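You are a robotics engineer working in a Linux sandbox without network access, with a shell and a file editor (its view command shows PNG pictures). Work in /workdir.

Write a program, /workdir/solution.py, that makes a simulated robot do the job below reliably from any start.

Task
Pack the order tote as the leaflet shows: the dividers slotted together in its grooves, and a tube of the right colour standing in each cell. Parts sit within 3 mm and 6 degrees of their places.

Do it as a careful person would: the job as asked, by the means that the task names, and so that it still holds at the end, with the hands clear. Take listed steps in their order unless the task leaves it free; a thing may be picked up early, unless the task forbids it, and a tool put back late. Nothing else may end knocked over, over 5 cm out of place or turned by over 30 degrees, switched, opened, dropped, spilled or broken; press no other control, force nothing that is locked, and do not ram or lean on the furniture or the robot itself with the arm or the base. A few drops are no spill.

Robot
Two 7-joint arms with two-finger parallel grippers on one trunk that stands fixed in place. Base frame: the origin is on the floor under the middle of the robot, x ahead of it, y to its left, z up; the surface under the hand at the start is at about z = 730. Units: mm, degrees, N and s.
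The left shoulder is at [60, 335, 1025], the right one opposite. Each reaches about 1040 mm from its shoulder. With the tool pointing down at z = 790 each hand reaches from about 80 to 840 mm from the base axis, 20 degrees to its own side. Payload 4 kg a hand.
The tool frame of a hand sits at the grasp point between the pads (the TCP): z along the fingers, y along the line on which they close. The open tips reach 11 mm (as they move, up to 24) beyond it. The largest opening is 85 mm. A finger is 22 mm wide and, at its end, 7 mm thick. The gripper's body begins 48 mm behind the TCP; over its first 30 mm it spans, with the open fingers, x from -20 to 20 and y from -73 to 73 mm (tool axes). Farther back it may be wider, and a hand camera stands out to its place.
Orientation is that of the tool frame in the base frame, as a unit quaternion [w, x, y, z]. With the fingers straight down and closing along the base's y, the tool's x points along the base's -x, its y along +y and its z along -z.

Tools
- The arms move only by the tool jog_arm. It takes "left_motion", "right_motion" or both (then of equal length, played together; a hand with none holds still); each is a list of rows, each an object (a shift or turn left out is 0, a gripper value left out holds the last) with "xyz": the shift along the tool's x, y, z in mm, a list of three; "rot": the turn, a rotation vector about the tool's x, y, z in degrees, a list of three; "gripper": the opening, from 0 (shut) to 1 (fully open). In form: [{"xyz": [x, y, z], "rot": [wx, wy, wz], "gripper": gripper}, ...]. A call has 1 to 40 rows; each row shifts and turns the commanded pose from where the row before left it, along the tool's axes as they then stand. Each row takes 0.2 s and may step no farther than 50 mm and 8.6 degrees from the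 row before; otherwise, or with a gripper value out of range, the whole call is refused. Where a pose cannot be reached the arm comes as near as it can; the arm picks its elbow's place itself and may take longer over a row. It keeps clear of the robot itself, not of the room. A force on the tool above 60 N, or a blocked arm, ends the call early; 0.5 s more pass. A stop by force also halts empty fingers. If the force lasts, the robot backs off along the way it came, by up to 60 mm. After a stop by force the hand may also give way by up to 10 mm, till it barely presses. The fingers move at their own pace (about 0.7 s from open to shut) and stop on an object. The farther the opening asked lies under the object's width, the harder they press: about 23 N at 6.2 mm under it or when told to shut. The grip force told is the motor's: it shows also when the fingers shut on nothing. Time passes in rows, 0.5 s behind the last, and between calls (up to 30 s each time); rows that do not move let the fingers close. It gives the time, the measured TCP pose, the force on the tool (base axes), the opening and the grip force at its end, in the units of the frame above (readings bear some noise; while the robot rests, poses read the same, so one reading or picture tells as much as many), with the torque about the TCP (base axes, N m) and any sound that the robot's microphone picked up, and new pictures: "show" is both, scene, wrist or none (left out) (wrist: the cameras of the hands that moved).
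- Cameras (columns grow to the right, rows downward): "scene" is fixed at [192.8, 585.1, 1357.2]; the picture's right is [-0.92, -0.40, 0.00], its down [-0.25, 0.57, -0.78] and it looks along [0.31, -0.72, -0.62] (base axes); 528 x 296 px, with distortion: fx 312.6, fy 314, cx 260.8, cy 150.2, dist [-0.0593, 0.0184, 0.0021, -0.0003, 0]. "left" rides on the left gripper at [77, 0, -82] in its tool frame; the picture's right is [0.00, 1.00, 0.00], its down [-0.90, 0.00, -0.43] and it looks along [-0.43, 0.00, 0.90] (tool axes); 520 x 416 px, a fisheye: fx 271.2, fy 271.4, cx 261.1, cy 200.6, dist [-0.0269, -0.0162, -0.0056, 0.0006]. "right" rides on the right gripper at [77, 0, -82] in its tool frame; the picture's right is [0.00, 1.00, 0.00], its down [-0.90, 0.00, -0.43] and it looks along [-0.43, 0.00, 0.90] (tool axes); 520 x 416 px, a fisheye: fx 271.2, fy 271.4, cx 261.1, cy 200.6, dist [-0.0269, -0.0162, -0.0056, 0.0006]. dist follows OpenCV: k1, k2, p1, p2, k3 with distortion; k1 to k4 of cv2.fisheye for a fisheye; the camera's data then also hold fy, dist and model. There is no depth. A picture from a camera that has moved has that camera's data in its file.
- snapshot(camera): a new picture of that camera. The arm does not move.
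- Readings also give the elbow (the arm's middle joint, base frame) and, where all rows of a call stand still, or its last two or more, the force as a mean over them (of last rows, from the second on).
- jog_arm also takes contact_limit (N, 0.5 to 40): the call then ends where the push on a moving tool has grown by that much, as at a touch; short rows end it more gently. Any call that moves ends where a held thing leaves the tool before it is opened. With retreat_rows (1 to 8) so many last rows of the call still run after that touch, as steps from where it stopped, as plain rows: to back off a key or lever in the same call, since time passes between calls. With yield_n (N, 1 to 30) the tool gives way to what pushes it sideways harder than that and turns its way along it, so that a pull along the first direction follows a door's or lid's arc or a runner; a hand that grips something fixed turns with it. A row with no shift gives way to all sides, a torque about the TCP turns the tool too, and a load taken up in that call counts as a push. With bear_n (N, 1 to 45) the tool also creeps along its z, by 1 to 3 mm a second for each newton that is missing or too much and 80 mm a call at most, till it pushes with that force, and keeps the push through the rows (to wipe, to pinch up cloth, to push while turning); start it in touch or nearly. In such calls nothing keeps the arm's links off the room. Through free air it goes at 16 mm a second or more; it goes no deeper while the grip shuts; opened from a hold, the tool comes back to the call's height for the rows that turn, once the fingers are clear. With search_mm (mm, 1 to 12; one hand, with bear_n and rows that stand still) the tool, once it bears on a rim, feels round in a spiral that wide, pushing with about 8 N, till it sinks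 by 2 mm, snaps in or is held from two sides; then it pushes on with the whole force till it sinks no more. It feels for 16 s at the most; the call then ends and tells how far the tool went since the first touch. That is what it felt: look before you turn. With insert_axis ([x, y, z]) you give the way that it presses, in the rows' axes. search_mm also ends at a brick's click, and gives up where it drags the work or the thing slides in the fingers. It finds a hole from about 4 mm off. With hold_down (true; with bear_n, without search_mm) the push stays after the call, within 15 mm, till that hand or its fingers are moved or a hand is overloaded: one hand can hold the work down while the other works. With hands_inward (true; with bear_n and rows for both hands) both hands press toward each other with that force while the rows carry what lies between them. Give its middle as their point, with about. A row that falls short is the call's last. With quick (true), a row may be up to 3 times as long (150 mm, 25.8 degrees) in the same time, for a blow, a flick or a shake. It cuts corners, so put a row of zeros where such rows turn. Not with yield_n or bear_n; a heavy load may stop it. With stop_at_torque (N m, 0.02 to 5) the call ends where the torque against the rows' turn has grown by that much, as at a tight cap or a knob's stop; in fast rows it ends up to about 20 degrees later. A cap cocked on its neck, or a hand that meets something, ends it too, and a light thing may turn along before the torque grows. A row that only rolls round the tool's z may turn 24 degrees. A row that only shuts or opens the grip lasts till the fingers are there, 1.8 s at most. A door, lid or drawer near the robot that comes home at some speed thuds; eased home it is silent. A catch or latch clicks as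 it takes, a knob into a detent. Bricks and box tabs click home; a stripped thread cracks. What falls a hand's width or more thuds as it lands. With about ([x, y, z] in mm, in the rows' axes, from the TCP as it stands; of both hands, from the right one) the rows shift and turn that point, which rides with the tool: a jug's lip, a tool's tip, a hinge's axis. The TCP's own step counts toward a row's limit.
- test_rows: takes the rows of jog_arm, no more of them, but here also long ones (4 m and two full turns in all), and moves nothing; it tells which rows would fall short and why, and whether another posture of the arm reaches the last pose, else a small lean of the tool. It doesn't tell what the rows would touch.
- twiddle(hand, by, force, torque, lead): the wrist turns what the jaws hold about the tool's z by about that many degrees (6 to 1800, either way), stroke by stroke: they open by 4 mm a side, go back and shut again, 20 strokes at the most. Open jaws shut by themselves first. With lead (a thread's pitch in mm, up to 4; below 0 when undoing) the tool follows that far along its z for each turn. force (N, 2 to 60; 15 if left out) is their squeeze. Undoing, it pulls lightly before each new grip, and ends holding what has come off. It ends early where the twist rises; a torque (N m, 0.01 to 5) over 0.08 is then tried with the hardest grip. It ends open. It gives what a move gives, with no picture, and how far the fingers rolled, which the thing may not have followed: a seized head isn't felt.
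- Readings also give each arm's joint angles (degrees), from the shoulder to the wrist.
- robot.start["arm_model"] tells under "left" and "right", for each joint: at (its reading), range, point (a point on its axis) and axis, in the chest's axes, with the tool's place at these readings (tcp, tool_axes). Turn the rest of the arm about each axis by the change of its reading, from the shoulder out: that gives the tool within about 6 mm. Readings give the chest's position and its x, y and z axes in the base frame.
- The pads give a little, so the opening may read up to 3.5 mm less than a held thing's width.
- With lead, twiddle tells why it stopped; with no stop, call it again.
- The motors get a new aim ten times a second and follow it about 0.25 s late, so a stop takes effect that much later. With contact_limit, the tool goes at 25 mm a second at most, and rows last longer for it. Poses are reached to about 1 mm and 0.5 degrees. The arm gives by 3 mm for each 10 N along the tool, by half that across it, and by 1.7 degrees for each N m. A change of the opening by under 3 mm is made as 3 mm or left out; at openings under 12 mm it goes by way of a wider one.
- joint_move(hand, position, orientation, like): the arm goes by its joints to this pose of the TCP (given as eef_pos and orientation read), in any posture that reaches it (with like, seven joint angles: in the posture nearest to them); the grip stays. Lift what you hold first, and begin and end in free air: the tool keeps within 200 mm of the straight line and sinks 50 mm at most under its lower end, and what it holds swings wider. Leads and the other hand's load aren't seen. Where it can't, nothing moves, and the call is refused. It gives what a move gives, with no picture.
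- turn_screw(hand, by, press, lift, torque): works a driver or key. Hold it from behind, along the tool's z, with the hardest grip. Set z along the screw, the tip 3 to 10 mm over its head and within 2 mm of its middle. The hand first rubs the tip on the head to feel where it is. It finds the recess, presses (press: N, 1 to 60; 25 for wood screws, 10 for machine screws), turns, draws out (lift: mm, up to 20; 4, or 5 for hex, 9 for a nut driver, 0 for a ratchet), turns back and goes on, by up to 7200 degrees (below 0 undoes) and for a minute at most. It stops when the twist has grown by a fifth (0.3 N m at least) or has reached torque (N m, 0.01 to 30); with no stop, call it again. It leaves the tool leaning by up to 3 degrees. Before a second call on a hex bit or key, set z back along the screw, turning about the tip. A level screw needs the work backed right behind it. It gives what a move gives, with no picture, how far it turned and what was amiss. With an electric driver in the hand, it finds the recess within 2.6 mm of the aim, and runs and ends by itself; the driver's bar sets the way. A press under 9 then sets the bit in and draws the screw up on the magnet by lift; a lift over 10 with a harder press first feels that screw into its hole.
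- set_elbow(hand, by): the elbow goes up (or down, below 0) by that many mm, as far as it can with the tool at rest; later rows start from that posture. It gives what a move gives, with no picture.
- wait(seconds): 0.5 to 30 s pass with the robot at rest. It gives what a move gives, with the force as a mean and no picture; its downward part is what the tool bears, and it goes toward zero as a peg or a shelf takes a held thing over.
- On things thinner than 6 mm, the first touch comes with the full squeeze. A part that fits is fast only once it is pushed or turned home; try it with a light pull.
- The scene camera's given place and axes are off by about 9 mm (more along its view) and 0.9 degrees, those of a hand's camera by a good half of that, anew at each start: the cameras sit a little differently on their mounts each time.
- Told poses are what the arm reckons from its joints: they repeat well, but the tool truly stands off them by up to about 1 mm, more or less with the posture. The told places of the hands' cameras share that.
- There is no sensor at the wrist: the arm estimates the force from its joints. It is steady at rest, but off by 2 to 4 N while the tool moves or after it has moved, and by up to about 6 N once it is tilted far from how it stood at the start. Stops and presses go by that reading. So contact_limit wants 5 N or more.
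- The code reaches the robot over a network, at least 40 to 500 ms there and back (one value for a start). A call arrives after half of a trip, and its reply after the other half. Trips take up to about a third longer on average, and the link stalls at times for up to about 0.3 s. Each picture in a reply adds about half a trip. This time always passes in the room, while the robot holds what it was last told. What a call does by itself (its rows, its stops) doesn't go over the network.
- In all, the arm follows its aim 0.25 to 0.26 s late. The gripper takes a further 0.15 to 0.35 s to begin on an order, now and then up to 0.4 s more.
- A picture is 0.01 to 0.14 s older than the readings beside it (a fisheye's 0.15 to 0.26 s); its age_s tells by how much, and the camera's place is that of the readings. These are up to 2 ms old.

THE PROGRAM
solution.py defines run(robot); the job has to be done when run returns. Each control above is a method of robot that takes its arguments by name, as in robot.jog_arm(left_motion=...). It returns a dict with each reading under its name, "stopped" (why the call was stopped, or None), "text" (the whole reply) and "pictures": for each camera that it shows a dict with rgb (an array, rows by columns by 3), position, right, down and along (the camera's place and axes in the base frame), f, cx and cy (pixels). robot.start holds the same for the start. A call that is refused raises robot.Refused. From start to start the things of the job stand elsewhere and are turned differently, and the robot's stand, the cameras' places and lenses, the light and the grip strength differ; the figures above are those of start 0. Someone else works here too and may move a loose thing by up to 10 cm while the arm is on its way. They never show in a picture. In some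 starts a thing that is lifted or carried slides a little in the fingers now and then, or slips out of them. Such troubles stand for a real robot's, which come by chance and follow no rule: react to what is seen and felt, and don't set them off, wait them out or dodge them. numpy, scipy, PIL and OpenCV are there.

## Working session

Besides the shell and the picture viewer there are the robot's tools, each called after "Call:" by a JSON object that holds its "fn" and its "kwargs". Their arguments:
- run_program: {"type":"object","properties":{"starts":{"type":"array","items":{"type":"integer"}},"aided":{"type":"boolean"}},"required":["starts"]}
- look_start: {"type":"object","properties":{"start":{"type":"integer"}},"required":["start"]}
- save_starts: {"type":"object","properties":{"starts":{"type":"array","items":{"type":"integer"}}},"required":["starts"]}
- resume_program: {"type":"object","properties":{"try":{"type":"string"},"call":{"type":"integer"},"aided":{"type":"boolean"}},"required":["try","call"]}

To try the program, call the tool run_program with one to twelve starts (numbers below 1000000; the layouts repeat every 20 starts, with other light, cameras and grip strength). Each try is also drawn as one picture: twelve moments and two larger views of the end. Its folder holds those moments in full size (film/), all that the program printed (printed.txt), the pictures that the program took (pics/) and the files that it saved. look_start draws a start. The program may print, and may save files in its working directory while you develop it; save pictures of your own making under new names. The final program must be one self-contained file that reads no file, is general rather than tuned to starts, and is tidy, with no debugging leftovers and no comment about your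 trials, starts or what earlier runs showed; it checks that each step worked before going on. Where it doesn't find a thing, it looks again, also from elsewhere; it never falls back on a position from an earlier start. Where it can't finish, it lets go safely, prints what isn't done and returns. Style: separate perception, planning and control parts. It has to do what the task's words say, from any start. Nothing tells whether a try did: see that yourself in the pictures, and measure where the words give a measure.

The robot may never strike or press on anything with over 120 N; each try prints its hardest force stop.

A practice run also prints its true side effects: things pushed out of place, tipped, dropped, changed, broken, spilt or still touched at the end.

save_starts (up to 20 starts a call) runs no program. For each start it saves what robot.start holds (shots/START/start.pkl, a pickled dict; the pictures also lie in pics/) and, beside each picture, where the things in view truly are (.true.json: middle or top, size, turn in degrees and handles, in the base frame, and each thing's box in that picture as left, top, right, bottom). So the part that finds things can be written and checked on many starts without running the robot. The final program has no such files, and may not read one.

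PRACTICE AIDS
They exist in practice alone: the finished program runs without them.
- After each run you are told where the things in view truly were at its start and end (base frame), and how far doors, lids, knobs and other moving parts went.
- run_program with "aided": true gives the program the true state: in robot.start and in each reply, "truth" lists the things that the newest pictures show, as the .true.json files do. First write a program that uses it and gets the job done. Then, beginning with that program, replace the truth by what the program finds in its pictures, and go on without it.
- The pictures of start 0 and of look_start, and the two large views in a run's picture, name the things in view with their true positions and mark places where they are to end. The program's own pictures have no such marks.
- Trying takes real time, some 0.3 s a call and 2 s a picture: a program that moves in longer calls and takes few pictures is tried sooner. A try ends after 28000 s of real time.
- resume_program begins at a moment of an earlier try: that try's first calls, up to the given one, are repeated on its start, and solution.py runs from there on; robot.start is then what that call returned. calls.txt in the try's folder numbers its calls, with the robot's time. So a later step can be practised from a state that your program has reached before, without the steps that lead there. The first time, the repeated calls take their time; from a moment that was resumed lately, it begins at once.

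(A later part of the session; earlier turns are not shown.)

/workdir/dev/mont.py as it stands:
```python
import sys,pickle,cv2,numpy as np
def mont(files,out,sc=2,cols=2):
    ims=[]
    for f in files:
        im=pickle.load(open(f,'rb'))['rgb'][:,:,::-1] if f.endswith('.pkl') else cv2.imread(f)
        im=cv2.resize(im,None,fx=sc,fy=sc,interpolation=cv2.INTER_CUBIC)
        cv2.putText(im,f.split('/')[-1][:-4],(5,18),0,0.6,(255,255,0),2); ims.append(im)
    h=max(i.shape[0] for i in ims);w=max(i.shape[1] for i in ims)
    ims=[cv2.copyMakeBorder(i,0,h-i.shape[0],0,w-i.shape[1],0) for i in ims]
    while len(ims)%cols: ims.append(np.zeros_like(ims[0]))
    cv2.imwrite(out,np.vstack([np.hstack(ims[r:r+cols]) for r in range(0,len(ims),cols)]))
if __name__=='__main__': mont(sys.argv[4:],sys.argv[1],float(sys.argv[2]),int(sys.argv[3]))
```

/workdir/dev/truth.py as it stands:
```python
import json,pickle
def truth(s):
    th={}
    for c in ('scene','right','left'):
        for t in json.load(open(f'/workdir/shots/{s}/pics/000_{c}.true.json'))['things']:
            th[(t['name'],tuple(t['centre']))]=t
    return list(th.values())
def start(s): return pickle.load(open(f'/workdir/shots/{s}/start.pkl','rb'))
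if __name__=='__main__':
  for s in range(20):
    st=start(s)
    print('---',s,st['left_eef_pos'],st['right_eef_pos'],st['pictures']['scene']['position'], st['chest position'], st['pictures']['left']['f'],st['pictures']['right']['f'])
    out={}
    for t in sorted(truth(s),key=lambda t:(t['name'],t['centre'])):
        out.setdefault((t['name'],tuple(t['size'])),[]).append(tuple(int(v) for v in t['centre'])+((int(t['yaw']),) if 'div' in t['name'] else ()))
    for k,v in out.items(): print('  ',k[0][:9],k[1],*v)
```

Call:
{"fn": "run_program", "kwargs": {"starts": [0], "aided": true}}

```text
start 0: the program ran to its end; ended at 163 s after 98 calls; force stops 0; side effects: none; picture: runs/005_start0/film.png
truly, at the start (base frame, mm): long divider middle [360.0, -325.0, 763.0], turned -90.0 degrees; long divider middle [495.0, -325.0, 763.0], turned -90.0 degrees; short divider middle [315.0, -325.0, 763.0], turned -90.0 degrees; short divider middle [405.0, -325.0, 763.0], turned -90.0 degrees; short divider middle [450.0, -325.0, 763.0], turned -90.0 degrees; red capped tube middle [510.0, 225.0, 777.0], turned -42.0 degrees; red capped tube middle [370.0, 226.0, 777.0], turned -55.0 degrees; blue capped tube middle [369.0, 88.0, 777.0], turned -34.0 degrees; green capped tube middle [369.0, 156.0, 777.0], turned -77.0 degrees; yellow capped tube middle [442.0, 89.0, 777.0], turned -70.0 degrees; red capped tube middle [440.0, 159.0, 777.0], turned -91.0 degrees; blue capped tube middle [512.0, 90.0, 777.0], turned -108.0 degrees; blue capped tube middle [510.0, 159.0, 777.0], turned -73.0 degrees; yellow capped tube middle [300.0, 224.0, 777.0], turned -118.0 degrees; yellow capped tube middle [440.0, 224.0, 777.0], turned -69.0 degrees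; red capped tube middle [299.0, 90.0, 777.0], turned -67.0 degrees
truly, at the end (base frame, mm): long divider middle [360.0, -325.0, 763.0], turned -90.0 degrees; long divider middle [495.0, -325.0, 763.0], turned -90.0 degrees; short divider middle [315.0, -325.0, 763.0], turned -90.0 degrees; short divider middle [405.0, -325.0, 763.0], turned -90.0 degrees; short divider middle [450.0, -325.0, 763.0], turned -90.0 degrees; red capped tube middle [510.0, 225.0, 777.0], turned -42.0 degrees; red capped tube middle [370.0, 226.0, 777.0], turned -55.0 degrees; blue capped tube middle [369.0, 88.0, 777.0], turned -34.0 degrees; green capped tube middle [369.0, 156.0, 777.0], turned -77.0 degrees; yellow capped tube middle [442.0, 89.0, 777.0], turned -70.0 degrees; red capped tube middle [440.0, 159.0, 777.0], turned -91.0 degrees; blue capped tube middle [512.0, 90.0, 777.0], turned -108.0 degrees; blue capped tube middle [510.0, 159.0, 777.0], turned -73.0 degrees; yellow capped tube middle [300.0, 224.0, 777.0], turned -118.0 degrees; yellow capped tube middle [440.0, 224.0, 777.0], turned -69.0 degrees; red capped tube middle [299.0, 90.0, 777.0], turned -67.0 degrees
0, 35.1, -23.4, 104.8, -7.3, 32.3, 65.4]
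left go [445.  -38.5 884.2] -> [444.9 -37.7 884.4] ang err 0.12 F [-0.2  1.1  1.6] open 85.2 t 111.8 None
   snap l07 moved [ 0.1  0.  -0.2] cam [ 76.8   0.2 -80.9] J [51.7, 49.6, 2.1, 63.2, 11.1, 82.9, 37.1]
left go [445.   -1.  845.2] -> [445.   -1.5 845. ] ang err 0.40 F [-0.7 -0.3  0.4] open 85.2 t 115.0 None
   snap l08 moved [ 0.   0.  -0.2] cam [ 76.4   0.1 -80.6] J [38.0, 39.0, -4.5, 90.2, 4.1, 50.9, 46.1]
left go [414.6 -19.6 874.6] -> [414.8 -19.5 875.2] ang err 0.23 F [-0.8  1.3 -0.5] open 85.2 t 118.9 None
   snap l09 moved [ 0.   0.  -0.1] cam [ 76.5   0.1 -80.7] J [48.5, 35.2, 6.6, 90.8, -4.9, 54.2, 4.8]
left go [402.  -50.  874.6] -> [401.5 -49.7 875. ] ang err 0.34 F [-0.7  1.  -0.4] open 85.2 t 122.7 None
   snap l10 moved [0.1 0.  0.1] cam [ 77.   -0.2 -80.6] J [59.0, 37.1, 17.9, 88.5, -12.7, 56.3, -37.3]
left go [396.  -50.  845.2] -> [395.6 -50.1 845. ] ang err 0.43 F [-0.6 -0.4 -0.4] open 85.2 t 125.5 None
   snap l11 moved [0.1 0.  0.2] cam [ 76.9  -0.6 -80.7] J [59.5, 39.6, 18.3, 90.4, -14.7, 52.8, -36.1]
left go [414.6 -80.4 874.6] -> [414.6 -80.9 873.9] ang err 0.29 F [ 0.4 -0.8 -0.2] open 85.2 t 129.5 None
   snap l12 moved [0.  0.  0.2] cam [ 77.1  -0.2 -80.6] J [66.0, 42.5, 30.1, 81.5, -22.6, 61.9, -76.9]
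left go [445.  -93.  874.6] -> [445.6 -92.5 874.1] ang err 0.41 F [-1.1 -0.2  0.2] open 85.2 t 133.3 None
   snap l13 moved [-0.1  0.   0.2] cam [ 77.3  -0.1 -80.9] J [68.2, 48.6, 41.3, 74.1, -32.0, 69.1, -115.5]
left go [445. -50. 900.] -> [445.1 -49.7 900.4] ang err 0.45 F [ 0.   0.5 -0.4] open 85.2 t 139.4 None
1 85.2 140.5
   snap lg10 moved [0.1 0.  0. ] cam [ 76.8  -0.1 -80.4] J [48.9, 38.5, 8.2, 79.0, -6.1, 63.1, 5.4]
0.8 68.4 143.4
   snap lg08 moved [0. 0. 0.] cam [ 76.9  -0.2 -80.4] J [48.9, 38.5, 8.2, 79.0, -6.1, 63.1, 5.4]
0.6 51.1 146.3
   snap lg06 moved [0. 0. 0.] cam [ 76.9  -0.2 -80.4] J [48.9, 38.5, 8.2, 79.0, -6.1, 63.1, 5.4]
0.4 34.3 149.3
   snap lg04 moved [0. 0. 0.] cam [ 76.9  -0.2 -80.4] J [48.9, 38.5, 8.2, 79.0, -6.1, 63.1, 5.4]
0.2 17.3 152.2
   snap lg02 moved [0. 0. 0.] cam [ 76.9  -0.2 -80.4] J [48.9, 38.5, 8.2, 79.0, -6.1, 63.1, 5.4]
0.1 8.4 155.2
   snap lg01 moved [0. 0. 0.] cam [ 76.9  -0.2 -80.4] J [48.9, 38.5, 8.2, 79.0, -6.1, 63.1, 5.4]
0 0.0 158.0
   snap lg00 moved [-0.1  0.   0. ] cam [ 76.9  -0.2 -80.4] J [48.9, 38.5, 8.2, 79.0, -6.1, 63.1, 5.4]
left go [400. 300. 950.] -> [398.3 299.9 951. ] ang err 0.20 F [-0.8  0.3 -0.7] open 84.7 t 162.4 None
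```

```bash
cd /workdir; R=runs/005_start0; grep -A1 '^right go' $R/printed.txt | grep -v '^--' | cut -c1-150| head -42; python3 dev/mont.py viz/a.png 1.25 3 $R/face?.pkl $R/r02.pkl $R/rg04.pkl $R/rg01.pkl $R/rg00.pkl; python3 - <<'E'
import pickle,cv2,numpy as np
R='/workdir/runs/005_start0/'
def crop(n,x,y,w,h,s,g=1):
    im=pickle.load(open(R+n+'.pkl','rb'))['rgb'][y:y+h,x:x+w,::-1]
    return cv2.convertScaleAbs(cv2.resize(im,None,fx=s,fy=s,interpolation=cv2.INTER_CUBIC),alpha=g)
cv2.imwrite('/workdir/viz/b.png',crop('r03',40,30,440,280,4,1.8))
E
```

```text
right go [445. -50. 950.] -> [445.1 -50.  949.8] ang err 0.00 F [-0.9  0.8 -0.2] open 85.2 t 4.2 None
right go [476.  -50.  933.4] -> [476.3 -49.7 933.1] ang err 0.00 F [-1.5  1.1 -2. ] open 85.2 t 5.8 None
   snap r00 moved [-0.1 -0.1  0.2] cam [ 77.4  -0.6 -82.2] J [11.1, 37.4, -38.9, 83.9, 24.4, 67.3, 126.3]
right go [514.3 -50.  854.8] -> [513.6 -50.3 854.6] ang err 0.23 F [-0.4  0.3 -0.9] open 85.2 t 9.0 None
   snap r01 moved [0.  0.  0.2] cam [ 77.8  -0.5 -81.7] J [11.1, 59.1, -38.1, 59.8, 19.8, 85.4, 137.5]
right go [456.5 -50.  884.2] -> [456.6 -49.9 884.5] ang err 0.23 F [0.2 0.  0.3] open 85.2 t 12.8 None
   snap r02 moved [ 0.1 -0.1 -0.3] cam [ 76.8  -0.7 -82.4] J [27.2, 28.6, -23.2, 109.2, 43.9, 38.2, 99.7]
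right go [494.  -50.  845.2] -> [494.5 -49.6 845.6] ang err 0.43 F [-1.8  1.4 -0.2] open 85.2 t 16.1 None
   snap r03 moved [0.  0.  0.2] cam [ 77.7  -0.7 -82. ] J [13.6, 44.7, -33.3, 87.1, 27.7, 56.8, 125.4]
right go [475.4 -19.6 874.6] -> [475.6 -20.1 874.7] ang err 0.26 F [-0.1 -0.9 -0.6] open 85.2 t 19.9 None
   snap r04 moved [0.  0.  0.1] cam [ 77.8   0.3 -82. ] J [11.2, 46.2, -45.9, 85.1, 35.2, 63.6, 160.9]
right go [445.  -19.  933.4] -> [444.1 -18.4 932.9] ang err 0.30 F [-1.2 -0.5 -0.3] open 85.2 t 23.9 None
   snap r05 moved [0.  0.  0.1] cam [ 77.7   0.4 -82.3] J [5.0, 77.3, -110.7, 85.2, 78.5, 111.2, 175.1]
right go [445.   19.3 854.8] -> [442.8   2.  889.2] ang err 8.81 F [-0.4  0.2  0.4] open 85.2 t 26.5 None
   snap r06 moved [0.1 0.  0.3] cam [ 77.4   0.3 -82. ] J [14.8, 80.9, -105.0, 77.0, 83.3, 117.6, 175.6]
right go [445.  -38.5 884.2] -> [444.9 -38.7 883.5] ang err 0.26 F [-0.7 -0.4 -1. ] open 85.2 t 30.0 None
   snap r07 moved [0.2 0.  0.2] cam [ 77.3   0.5 -82.6] J [-10.9, 89.8, -116.7, 104.2, 84.5, 95.9, 175.7]
right go [445.   -1.  845.2] -> [444.6  -0.9 846. ] ang err 0.16 F [-0.1  0.4 -0.8] open 85.2 t 33.2 None
   snap r08 moved [-0.1  0.  -0.2] cam [ 77.3   0.5 -82.3] J [5.1, 82.5, -101.6, 89.0, 82.5, 101.6, 174.2]
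right go [414.6 -19.6 874.6] -> [442.9  -1.6 846.5] ang err 42.81 F [-0.3  0.4  0. ] open 85.2 t 36.0 None
   snap r09 moved [ 0.2 -0.1  0.3] cam [ 77.4   0.4 -82.2] J [9.4, 93.4, -117.6, 89.5, 94.0, 117.4, 175.1]
right go [402.  -50.  874.6] -> [443.1  -1.7 846.7] ang err 87.81 F [-0.4  0.6 -0.3] open 85.2 t 38.5 None
   snap r10 moved [0. 0. 0.] cam [ 77.5   0.6 -82.1] J [9.4, 93.4, -117.6, 89.5, 94.0, 117.4, 175.1]
right go [396.  -50.  845.2] -> [443.1  -1.7 846.7] ang err 87.81 F [-0.4  0.6  0. ] open 85.2 t 40.9 None
   snap r11 moved [0. 0. 0.] cam [ 77.5   0.6 -82.1] J [9.4, 93.4, -117.6, 89.5, 94.0, 117.4, 175.1]
right go [414.6 -80.4 874.6] -> [443.1  -1.7 846.7] ang err 132.81 F [-0.4  0.8  0.1] open 85.2 t 43.4 None
   snap r12 moved [0. 0. 0.] cam [ 77.5   0.6 -82.1] J [9.4, 93.4, -117.6, 89.5, 94.0, 117.4, 175.1]
right go [445.  -93.  874.6] -> [443.1  -1.7 846.7] ang err 177.81 F [-0.3  0.6 -0.1] open 85.2 t 45.9 None
   snap r13 moved [0. 0. 0.] cam [ 77.5   0.6 -82.1] J [9.4, 93.4, -117.6, 89.5, 94.0, 117.4, 175.1]
right go [445. -50. 900.] -> [443.1  -1.7 846.7] ang err 42.81 F [-0.1  0.6 -0.2] open 85.2 t 48.3 None
1 85.2 49.4
right go [ 400. -300.  950.] -> [ 409.  -234.3  927.1] ang err 0.66 F [-1.3  0.8 -0.3] open 85.2 t 70.5 None
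right go [ 270. -325.  830.] -> [ 269.5 -324.5  830. ] ang err 0.11 F [-0.3  0.4 -1.3] open 85.2 t 72.9 None
right go [ 330. -325.  830.] -> [ 278.  -324.7  831. ] ang err 83.90 F [-0.6  1.2 -1.2] open 85.2 t 75.3 None
   snap face1 moved [-0.1  0.1 -0.1] cam [ 77.5  -0.  -82.5] J [-56.5, 55.5, -94.6, 145.0, 67.7, 62.3, 175.4]
right go [ 420. -325.  900.] -> [ 374.3 -324.5  877.9] ang err 3.46 F [-0.4  0.6 -0.5] open 85.2 t 78.7 None
right go [ 480. -325.  830.] -> [ 374.  -323.6  878.2] ang err 94.43 F [ 0.2  0.1 -0.3] open 85.2 t 79.8 None
   snap face2 moved [ 0.   0.  -0.1] cam [ 77.4   0.6 -81.9] J [-38.0, 89.4, -125.2, 124.1, 68.7, 117.5, 175.6]
right go [ 400. -300.  950.] -> [ 375.6 -319.   887. ] ang err 2.91 F [ 0.5 -0.1 -1. ] open 85.2 t 82.3 None
left go [445. -50. 950.] -> [444.2 -49.6 949.2] ang err 0.20 F [ 0.1  0.2 -0.7] open 85.2 t 85.5 None
```

View /workdir/viz/a.png

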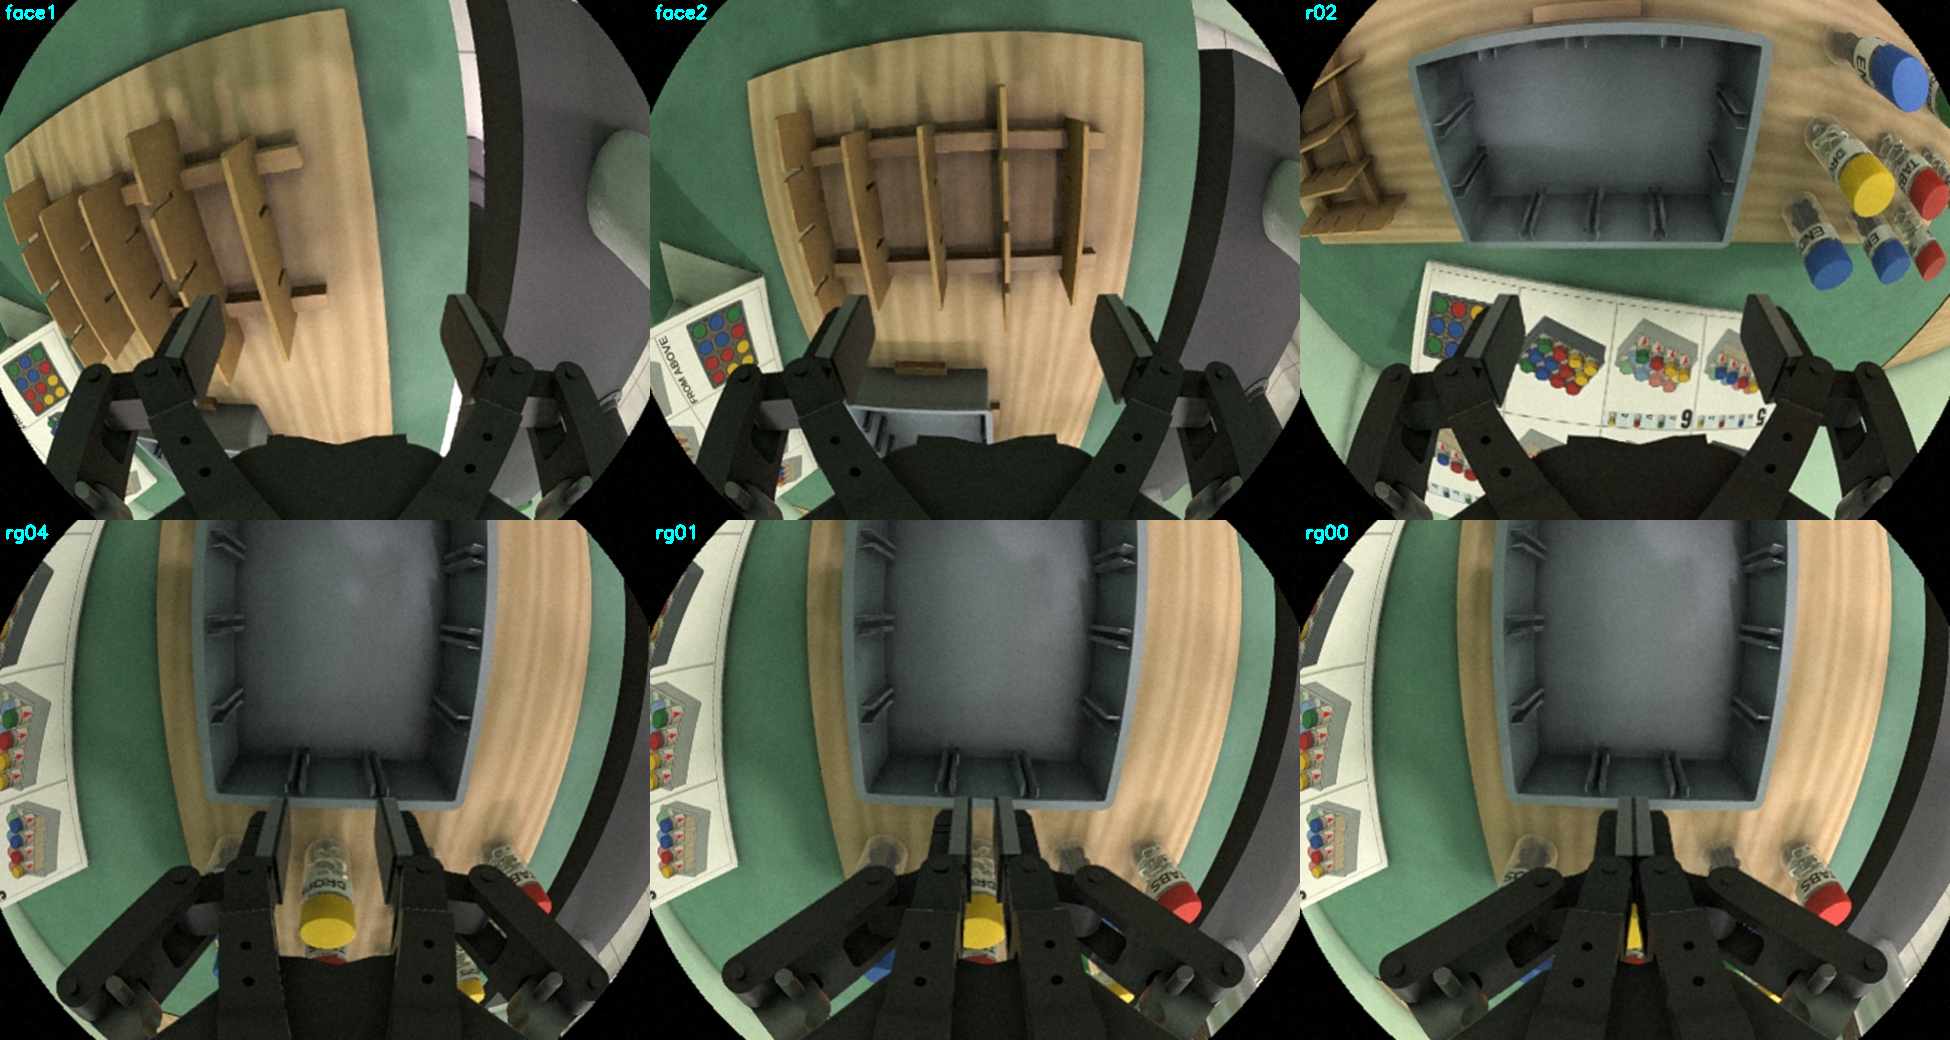

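View /workdir/viz/b.png

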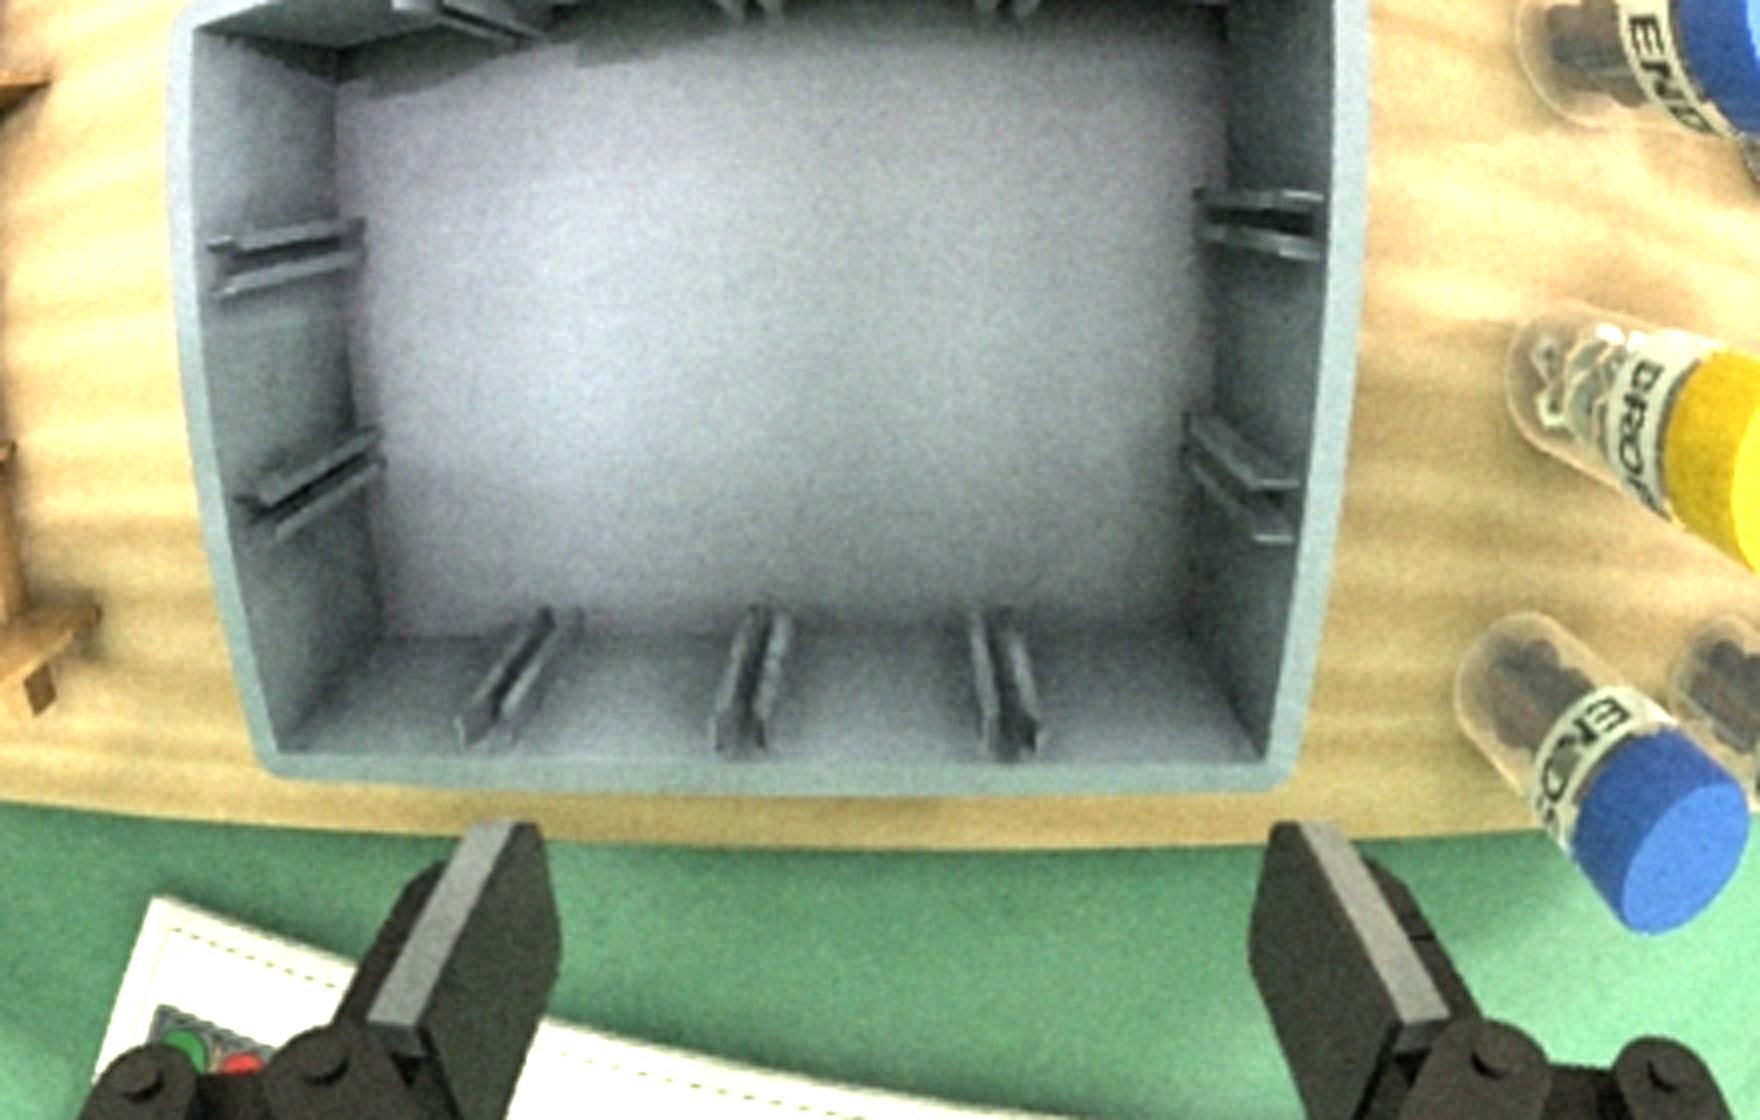

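```bash
cd /workdir; cat > dev/geo.py <<'E'
import numpy as np, cv2, pickle
from scipy.spatial.transform import Rotation as Rot
from scipy.optimize import least_squares
from scipy.ndimage import map_coordinates
MOUNT=np.array([77.,0,-82])
_a=np.array([-0.4307,0,0.9025]);_a/=np.linalg.norm(_a)
MR=np.column_stack([[0,1,0],np.cross(_a,[0,1,0]),_a])
def load(f): return pickle.load(open(f,'rb'))
def campose(pic,c,mode):
    Rc=np.column_stack([pic['right'],pic['down'],pic['along']])
    if mode=='told':
        u,_,v=np.linalg.svd(Rc); Rc=u@v; Rt=Rc@MR.T; p=np.array(pic['position'])
    elif mode=='mix':
        u,_,v=np.linalg.svd(Rc); Rc=u@v; Rt=Rc@MR.T; p=pic['tcp']+Rt@MOUNT
    else:
        Rt=pic['R']; p=pic['tcp']+Rt@MOUNT; Rc=Rt@MR
    return p+Rt@c[:3], Rc@Rot.from_rotvec(c[3:6],degrees=True).as_matrix()
def proj(pic,pose,P,k=(0,0,0,0)):
    q=(P-pose[0])@pose[1]; r=np.hypot(q[...,0],q[...,1])+1e-9; t=np.arctan2(r,q[...,2]); d=pic['dist']
    td=t*(1+(d[0]+k[3])*t**2+d[1]*t**4+d[2]*t**6+d[3]*t**8)
    return np.stack([pic['f']*(1+k[0])*td*q[...,0]/r+pic['cx']+k[1],pic['fy']*(1+k[0])*td*q[...,1]/r+pic['cy']+k[2]],-1)
def unproj(pic,pose,uv):
    uv=np.array(uv,float);x=(uv[...,0]-pic['cx'])/pic['f'];y=(uv[...,1]-pic['cy'])/pic['fy'];td=np.hypot(x,y)+1e-9;t=td.copy();d=pic['dist']
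    for i in range(10): t=td/(1+d[0]*t**2+d[1]*t**4+d[2]*t**6+d[3]*t**8)
    return np.stack([np.sin(t)*x/td,np.sin(t)*y/td,np.cos(t)],-1)@pose[1].T
def onplane(pic,pose,uv,z):
    d=unproj(pic,pose,uv); return pose[0]+d*((z-pose[0][2])/d[...,2])[...,None]
def ortho(pic,pose,x0,x1,y0,y1,z,s):
    X,Y=np.meshgrid(np.arange(x1,x0,-1/s),np.arange(y1,y0,-1/s),indexing='ij')
    uv=proj(pic,pose,np.stack([X,Y,X*0+z],-1)).astype(np.float32)
    return cv2.remap(pic['rgb'],uv[...,0],uv[...,1],cv2.INTER_CUBIC)
E
cat > dev/t1.py <<'E'
from geo import *
R='/workdir/runs/005_start0/'
pic=load(R+'r00.pkl'); pose=campose(pic,np.zeros(6),'told')
ims=[ortho(load(R+n+'.pkl'),campose(load(R+n+'.pkl'),np.zeros(6),'told'),360,530,-160,60,790,2)[:,:,::-1] for n in ('r00','r03','r05','l00','l05','l10')]
cv2.imwrite('/workdir/viz/a.png',np.vstack([np.hstack(ims[:3]),np.hstack(ims[3:])]))
E
cd dev; python3 t1.py
```

```text
(no output)
```

View /workdir/viz/a.png

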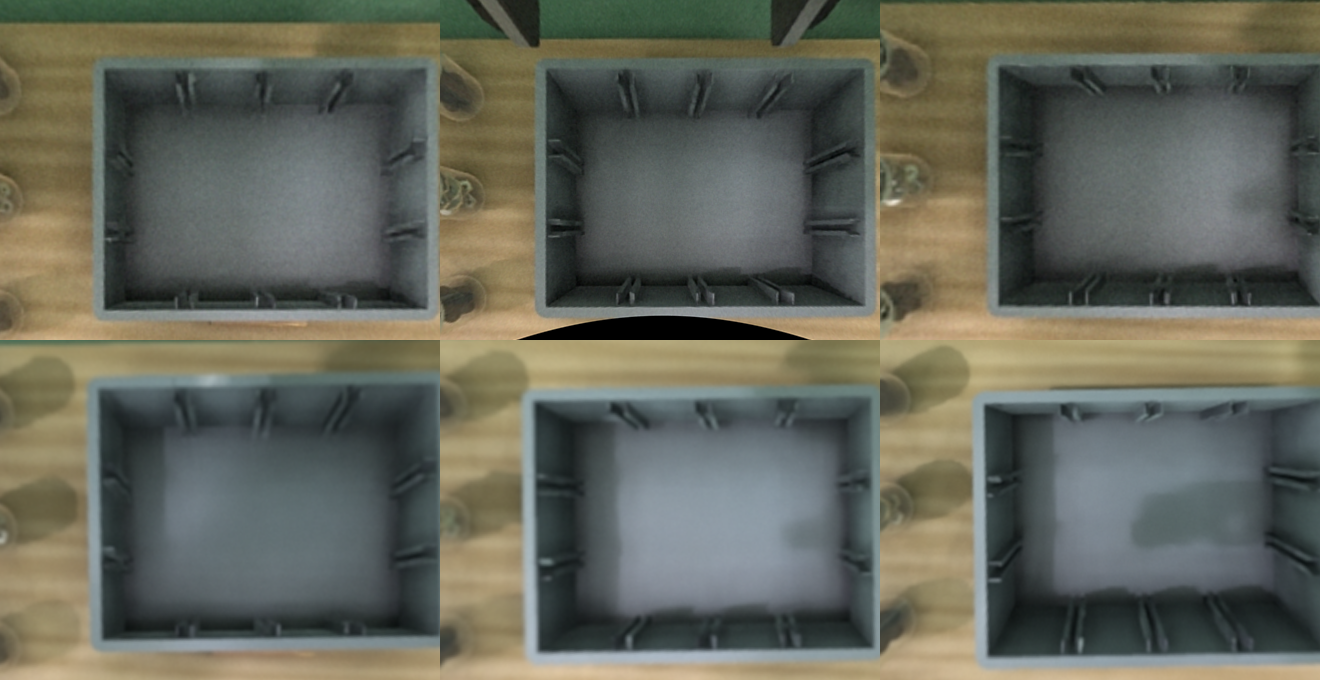

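```bash
cd /workdir/dev; cat > ba.py <<'E'
from geo import *
import sys
R='/workdir/runs/005_start0/'
def rim(t,n=24):
    # t: x,y,z,yaw,ai,bi,ao,bo
    P=[];T=[];N=[]
    for a,b in ((t[4],t[5]),(t[6],t[7])):
        for s in (-1,1):
            u=np.linspace(-1,1,n)
            P+= [np.c_[u*0+s*a,u*(t[5]-6),u*0],np.c_[u*(t[4]-6),u*0+s*b,u*0]]
            T+= [np.tile([0,1,0],(n,1)),np.tile([1,0,0],(n,1))]
    Rz=Rot.from_euler('z',t[3],degrees=True).as_matrix()
    return np.vstack(P)@Rz.T+t[:3],np.vstack(T)@Rz.T
def frame(pic,pose,P,T,k=(0,0,0,0)):
    uv=proj(pic,pose,P,k); tt=proj(pic,pose,P+T*0.5,k)-uv; tt/=np.linalg.norm(tt,axis=1)[:,None]
    return uv,tt,np.c_[-tt[:,1],tt[:,0]]
def visible(uv):
    u,v=uv.T
    return (u>5)&(u<514)&(v>5)&(v<410)&(np.hypot(u-261,v-201)<275)&~((v>228)&(np.abs(u-261)>65)&(np.abs(u-261)<125+(v-228)*1.2))&(v<325)
def edges(pic,uv,tt,nn,rng):
    im=cv2.GaussianBlur(pic['rgb'].astype(np.float32),(0,0),0.7)
    s=np.arange(-rng-1,rng+1.01,0.25); a=np.arange(-3,3.1,1)
    q=uv[:,None,None]+s[None,:,None,None]*nn[:,None,None]+a[None,None,:,None]*tt[:,None,None]
    q=q.astype(np.float32).reshape(len(uv),-1,2)
    pr=cv2.remap(im,q[...,0],q[...,1],cv2.INTER_CUBIC).reshape(len(uv),len(s),len(a),3).mean(2)
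    g=np.linalg.norm(pr[:,8:]-pr[:,:-8],axis=2); ss=s[4:-4]
    i=np.clip(g.argmax(1),2,len(ss)-3); r=np.arange(len(uv))
    y0,y1,y2=g[r,i-2],g[r,i],g[r,i+2]
    off=ss[i]+0.5*np.clip(0.5*(y0-y2)/np.minimum(y0-2*y1+y2,-1e-6),-1,1)
    return uv+off[:,None]*nn,(y1>6)&(np.abs(off)<rng-0.6)
def coarse(pic,t):
    pose=campose(pic,np.zeros(6),'told'); im=cv2.GaussianBlur(pic['rgb'].astype(np.float32),(0,0),1.2)
    gx=cv2.Sobel(im,-1,1,0);gy=cv2.Sobel(im,-1,0,1)
    def sc(d):
        P,T=rim(t+np.r_[d,0,0,0,0]); uv,tt,nn=frame(pic,pose,P,T); ok=visible(uv); u=uv[ok].round().astype(int)
        g=np.linalg.norm(gx[u[:,1],u[:,0]]*nn[ok,:1]+gy[u[:,1],u[:,0]]*nn[ok,1:],axis=1)
        return np.sqrt(g).mean()
    best=max(((sc([x,y,z,0]),x,y,z) for x in range(-12,13,2) for y in range(-14,15,2) for z in range(-9,10,3)))
    d=np.r_[best[1:],0.]
    from scipy.optimize import minimize
    d=minimize(lambda d:-sc(d),d,method='Nelder-Mead',options=dict(initial_simplex=d+np.vstack([np.zeros(4),np.eye(4)]),xatol=.1)).x
    return d
if __name__=='__main__':
  t0=np.array([435,-75,790,0,60.,81.,65.,86.])
  data={}
  for side,ns in (('r',range(9)),('l',range(14))):
    obs=[]
    for i in ns:
        pic=load(R+f'{side}{i:02d}.pkl'); d=coarse(pic,t0); t=t0+np.r_[d,0,0,0,0]; pose=campose(pic,np.zeros(6),'told')
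        P,T=rim(t); uv,tt,nn=frame(pic,pose,P,T); m,ok=edges(pic,uv,tt,nn,3); ok&=visible(uv)
        obs.append([pic,m,nn,ok]); print(side,i,d.round(1),ok.sum())
    data[side]=obs
  pickle.dump(data,open('/tmp/ba.pkl','wb'))
E
python3 ba.py
cat > ba2.py <<'E'
from ba import *
data=load('/tmp/ba.pkl'); np.set_printoptions(suppress=True,precision=3,linewidth=150)
for side,obs in data.items():
  for mode in ('told','mix','tcp'):
   for lens in (0,1):
    x=np.r_[435,-75,790,0,60.,81.,65.,86.,np.zeros(10)]
    def res(x):
        P,T=rim(x[:8]); k=x[14:]*lens*[.01,1,1,.01]
        return np.concatenate([((proj(p,campose(p,x[8:14],mode),P,k)-m)*nn).sum(1)[ok] for p,m,nn,ok in obs]+[x[14:]*1e-3])
    for it in range(3):
        r=least_squares(res,x,loss='cauchy',f_scale=0.7); x=r.x
        P,T=rim(x[:8])
        if it<2:
          for o in obs:
            uv,tt,nn=frame(o[0],campose(o[0],x[8:14],mode),P,T,x[14:]*lens*[.01,1,1,.01]); m,ok=edges(o[0],uv,tt,nn,3); o[1:]=m,nn,ok&visible(uv)
    print(side,mode,lens,'mad %.3f'%np.median(np.abs(r.fun)),x[:8].round(2),x[8:14].round(2),x[14:].round(2))
E
python3 ba2.py
```

```text
r 0 [0.3 2.3 0.3 0.1] 190
r 1 [0.  2.3 0.7 0.1] 192
r 2 [ 2.9  2.3 -1.3  0.2] 191
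r 3 [-0.2  4.2 -6.5  0.1] 162
r 4 [ 0.2 -0.9 -0.9  0.2] 156
r 5 [ 2.2 -4.6  0.8 -0.2] 175
r 6 [ 2.1 -5.4  2.1  0.1] 155
r 7 [ 2.3 -3.7 -0.8  0.1] 130
r 8 [ 2.4 -4.1 -0.3 -0. ] 119
l 0 [ 6.9  1.5 10.6  0.7] 188
l 1 [10.1  2.   8.1  0.8] 171
l 2 [3.5 2.1 9.8 0.7] 191
l 3 [12.5  2.2  8.6  0.9] 144
l 4 [8.4 5.6 3.9 0.8] 141
l 5 [ 3.2  2.3 10.3  0.7] 187
l 6 [3.7 4.6 9.3 0.7] 130
l 7 [ 3.4 -0.8  9.4  0.6] 132
l 8 [3.4 2.  8.9 0.8] 108
l 9 [2.5 0.5 8.9 0.8] 165
l 10 [ 3.6 -1.3  8.9  0.9] 174
l 11 [ 3.5 -1.2  8.2  0.8] 162
l 12 [ 5.8 -2.3  9.2  0.7] 165
l 13 [ 7.9 -1.4  8.9  0.6] 157
r told 0 mad 0.159 [439.62 -75.69 793.64  -0.1   61.62  82.56  67.38  88.27] [-1.12 -2.32 -8.32 -0.51 -0.13  0.17] [0. 0. 0. 0.]
r told 1 mad 0.152 [439.59 -75.8  793.71  -0.1   61.76  82.8   67.55  88.54] [-1.25 -2.3  -7.98 -0.54 -0.08  0.16] [-0.33  0.25 -0.12 -0.24]
r mix 0 mad 0.122 [440.1  -75.03 792.42  -0.08  61.69  82.63  67.47  88.36] [-1.27 -2.34 -7.44 -0.48 -0.12  0.14] [0. 0. 0. 0.]
r mix 1 mad 0.114 [440.06 -75.21 792.54  -0.08  61.97  83.08  67.79  88.84] [-1.47 -2.32 -7.01 -0.49 -0.05  0.14] [-0.6   0.31 -0.38 -0.24]
r tcp 0 mad 0.121 [439.86 -74.83 792.46  -0.3   61.65  82.56  67.42  88.29] [-1.41 -2.44 -7.42 -0.43 -0.14  0.37] [0. 0. 0. 0.]
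r tcp 1 mad 0.120 [439.82 -74.99 792.56  -0.31  61.91  82.96  67.72  88.72] [-1.56 -2.46 -7.09 -0.49 -0.2   0.36] [-0.51 -0.34 -0.07 -0.24]
l told 0 mad 0.217 [440.09 -75.16 790.29   0.53  61.67  82.74  67.54  88.6 ] [ 2.54 -2.58  4.55  0.08  0.12  0.34] [0. 0. 0. 0.]
l told 1 mad 0.212 [440.09 -75.23 790.32   0.57  61.77  82.9   67.67  88.76] [ 2.36 -2.59  4.54 -0.14  0.13  0.3 ] [-0.19 -0.02  1.14  0.  ]
l mix 0 mad 0.190 [440.06 -75.34 790.99   0.37  61.56  82.58  67.43  88.44] [ 2.51 -2.4   5.5   0.04  0.04  0.48] [0. 0. 0. 0.]
l mix 1 mad 0.187 [440.07 -75.26 790.91   0.36  61.45  82.4   67.31  88.24] [ 2.48 -2.42  5.36 -0.15 -0.02  0.48] [ 0.29 -0.32  1.1  -0.05]
l tcp 0 mad 0.207 [439.96 -75.34 791.02   0.3   61.61  82.65  67.49  88.5 ] [ 2.49 -2.44  5.31  0.07  0.04  0.52] [0. 0. 0. 0.]
l tcp 1 mad 0.206 [439.98 -75.24 790.93   0.29  61.44  82.39  67.3   88.21] [ 2.45 -2.48  5.26 -0.17 -0.1   0.51] [ 0.39 -0.7   1.34 -0.18]
```

```bash
cd /workdir
cat > dev/proto.py <<'E'
import numpy as np, cv2, pickle
from scipy.spatial.transform import Rotation as Rot
np.set_printoptions(suppress=True,precision=1,linewidth=200)
def quat_R(q): return Rot.from_quat([q[1],q[2],q[3],q[0]]).as_matrix()
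def R_quat(R): q=Rot.from_matrix(R).as_quat(); return [q[3],q[0],q[1],q[2]]
DOWN=np.diag([-1.,1.,-1.])
def Rz(d): return Rot.from_euler('z',d,degrees=True).as_matrix()
def Ry(d): return Rot.from_euler('y',d,degrees=True).as_matrix()
def Y(d): return Rz(d)@DOWN
STILL={'xyz':[0,0,0]}
class Arm:
    def __init__(s,robot,side):
        s.robot=robot; s.side=side; s.read(robot.start); s.n=0
    def read(s,r):
        s.r=r; s.p=np.array(r[s.side+'_eef_pos'],float); s.R=quat_R(r[s.side+'_orientation'])
        s.open=r[s.side+'_opening']; s.F=np.array(r[s.side+'_ft_force'])
    def rows(s,p0,R0,p,R,step=45,ang=8):
        rv=Rot.from_matrix(R0.T@R).as_rotvec(degrees=True)
        n=max(1,int(np.ceil(max(np.linalg.norm(p-p0)/step,np.linalg.norm(rv)/ang))))
        out=[];Rc=R0
        for i in range(n):
            out.append({'xyz':(Rc.T@(p-p0)/n).tolist(),'rot':(rv/n).tolist()}); Rc=Rc@Rot.from_rotvec(rv/n,degrees=True).as_matrix()
        return out
    def jog(s,rows,name=None,**k):
        if name: k['show']='wrist'
        r=s.robot.jog_arm(**{s.side+'_motion':rows},**k); s.read(r)
        if name:
            pic=dict(r['pictures'][s.side]); pic.update(tcp=s.p,R=s.R,open=s.open,truth=r.get('truth'))
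            pickle.dump(pic,open(name+'.pkl','wb'))
        if r['stopped']: print('   STOP',r['stopped'])
        extra=[k for k in r if 'sound' in k]
        if extra: print('   ',[(k,r[k]) for k in extra])
        return r
    def go(s,p,R=None,step=45,grip=None,name=None,tag='',**k):
        p=np.array(p,float); R=s.R if R is None else R
        rows=s.rows(s.p,s.R,p,R,step)+[dict(STILL)]*2
        if grip is not None: rows[0]['gripper']=grip
        r=s.jog(rows,name,**k)
        print(s.side[0],tag,name or '',p,'err',s.p-p,Rot.from_matrix(s.R@R.T).as_rotvec(degrees=True),'F',s.F,'o',s.open,'t',r['t'])
        return r
    def grip(s,g,name=None):
        r=s.jog([{'gripper':g}],name); print(s.side[0],'grip',g,s.open,r[s.side+'_gripper_force'],s.F,s.p)
def held(A,word):
    tr=A.r.get('truth'); 
    if not tr: return
    tr=tr['things'] if isinstance(tr,dict) else tr
    tr=[t for t in tr if word in t['name']]
    if tr:
        t=min(tr,key=lambda t:np.linalg.norm(t['centre']-A.p)); print('      held',t['centre']-A.p,t['yaw'],t['tilt'])
def run(robot):
    L=Arm(robot,'left'); A=Arm(robot,'right')
    tr=robot.start['truth']; tr=tr['things'] if isinstance(tr,dict) else tr
    dv=[t for t in tr if 'divider' in t['name']]; T=np.mean([t['centre'] for t in dv],0)[:2]+[35,250]
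    L.read(robot.joint_move(hand='left',position=[400,330,1000],orientation=R_quat(Y(90)),like=[0,20,0,90,0,70,90]))
    A.read(robot.joint_move(hand='right',position=[400,-300,1000],orientation=R_quat(Y(-90)),like=[0,20,0,90,0,70,90]))
    print(A.r['left_joint angles'],A.r['right_joint angles'])
    lg=[t for t in dv if 'long' in t['name']]; sh=[t for t in dv if 'short' in t['name']]
    A.go([*T,900],Y(-90),name='T0')
    for i,(t,off,yaw) in enumerate(zip(lg+sh,[(21,0),(-21,0),(0,42),(0,0),(0,-42)],[-90,-90,-180,-180,-180])):
        c=t['centre']
        A.go([c[0],c[1],860],Y(-90),grip=0.3,name=f'd{i}a'); A.go([c[0],c[1],791],Y(-90)); A.go([c[0],c[1],791],Y(-90),tag='fix')
        A.grip(0,f'd{i}b'); held(A,'div')
        A.go([c[0],c[1],860],Y(-90),step=20,name=f'd{i}c'); held(A,'div')
        g=T+off
        A.go([*g,855],Y(yaw),step=30); A.go([*g,850],Y(yaw),tag='fix',name=f'd{i}d'); held(A,'div')
        A.go([*g,790],Y(yaw),step=5,contact_limit=8,name=f'd{i}e'); held(A,'div')
        A.grip(0.2); A.go([*g,860],A.R,name=f'd{i}f')
    A.go([400,-330,950],Y(-90))
    tb=[t for t in tr if 'tube' in t['name'] and t['tilt']==0]
    g0=[t for t in tb if 'green' in t['name']][0]; tb.append(dict(g0,centre=[g0['centre'][0]-70,*g0['centre'][1:]]))
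    L.go([T[0],T[1]+230,950],Y(135),name='U0')
    for i,col in enumerate('RRBGYRBBYYRG'):
        c=[t for t in tb if t['name'][0]==col.lower()]
        if not c: continue
        t=min(c,key=lambda t:t['centre'][1]); tb.remove(t); c=t['centre']
        g=T+[42-42*(i//4),63-42*(i%4)]
        L.go([c[0],c[1],890],Y(135),grip=0.6,name=f't{i:02d}a'); L.go([c[0],c[1],c[2]+38+4],Y(135))
        L.grip(0,f't{i:02d}b'); held(L,'tube')
        L.go([c[0],c[1],910],Y(135),step=25); L.go([*g,910],Y(135),step=35); L.go([*g,905],Y(135),name=f't{i:02d}d'); held(L,'tube')
        L.go([*g,835],Y(135),step=15,contact_limit=8);L.go([*g,816],Y(135),step=3,contact_limit=6,name=f't{i:02d}e'); held(L,'tube')
        L.grip(0.47); L.go([*g,890],L.R,step=25,name=f't{i:02d}f')
    L.go([*T,900],Y(90),grip=1,name='end')
E
cp dev/proto.py solution.py
```

```text
(no output)
```

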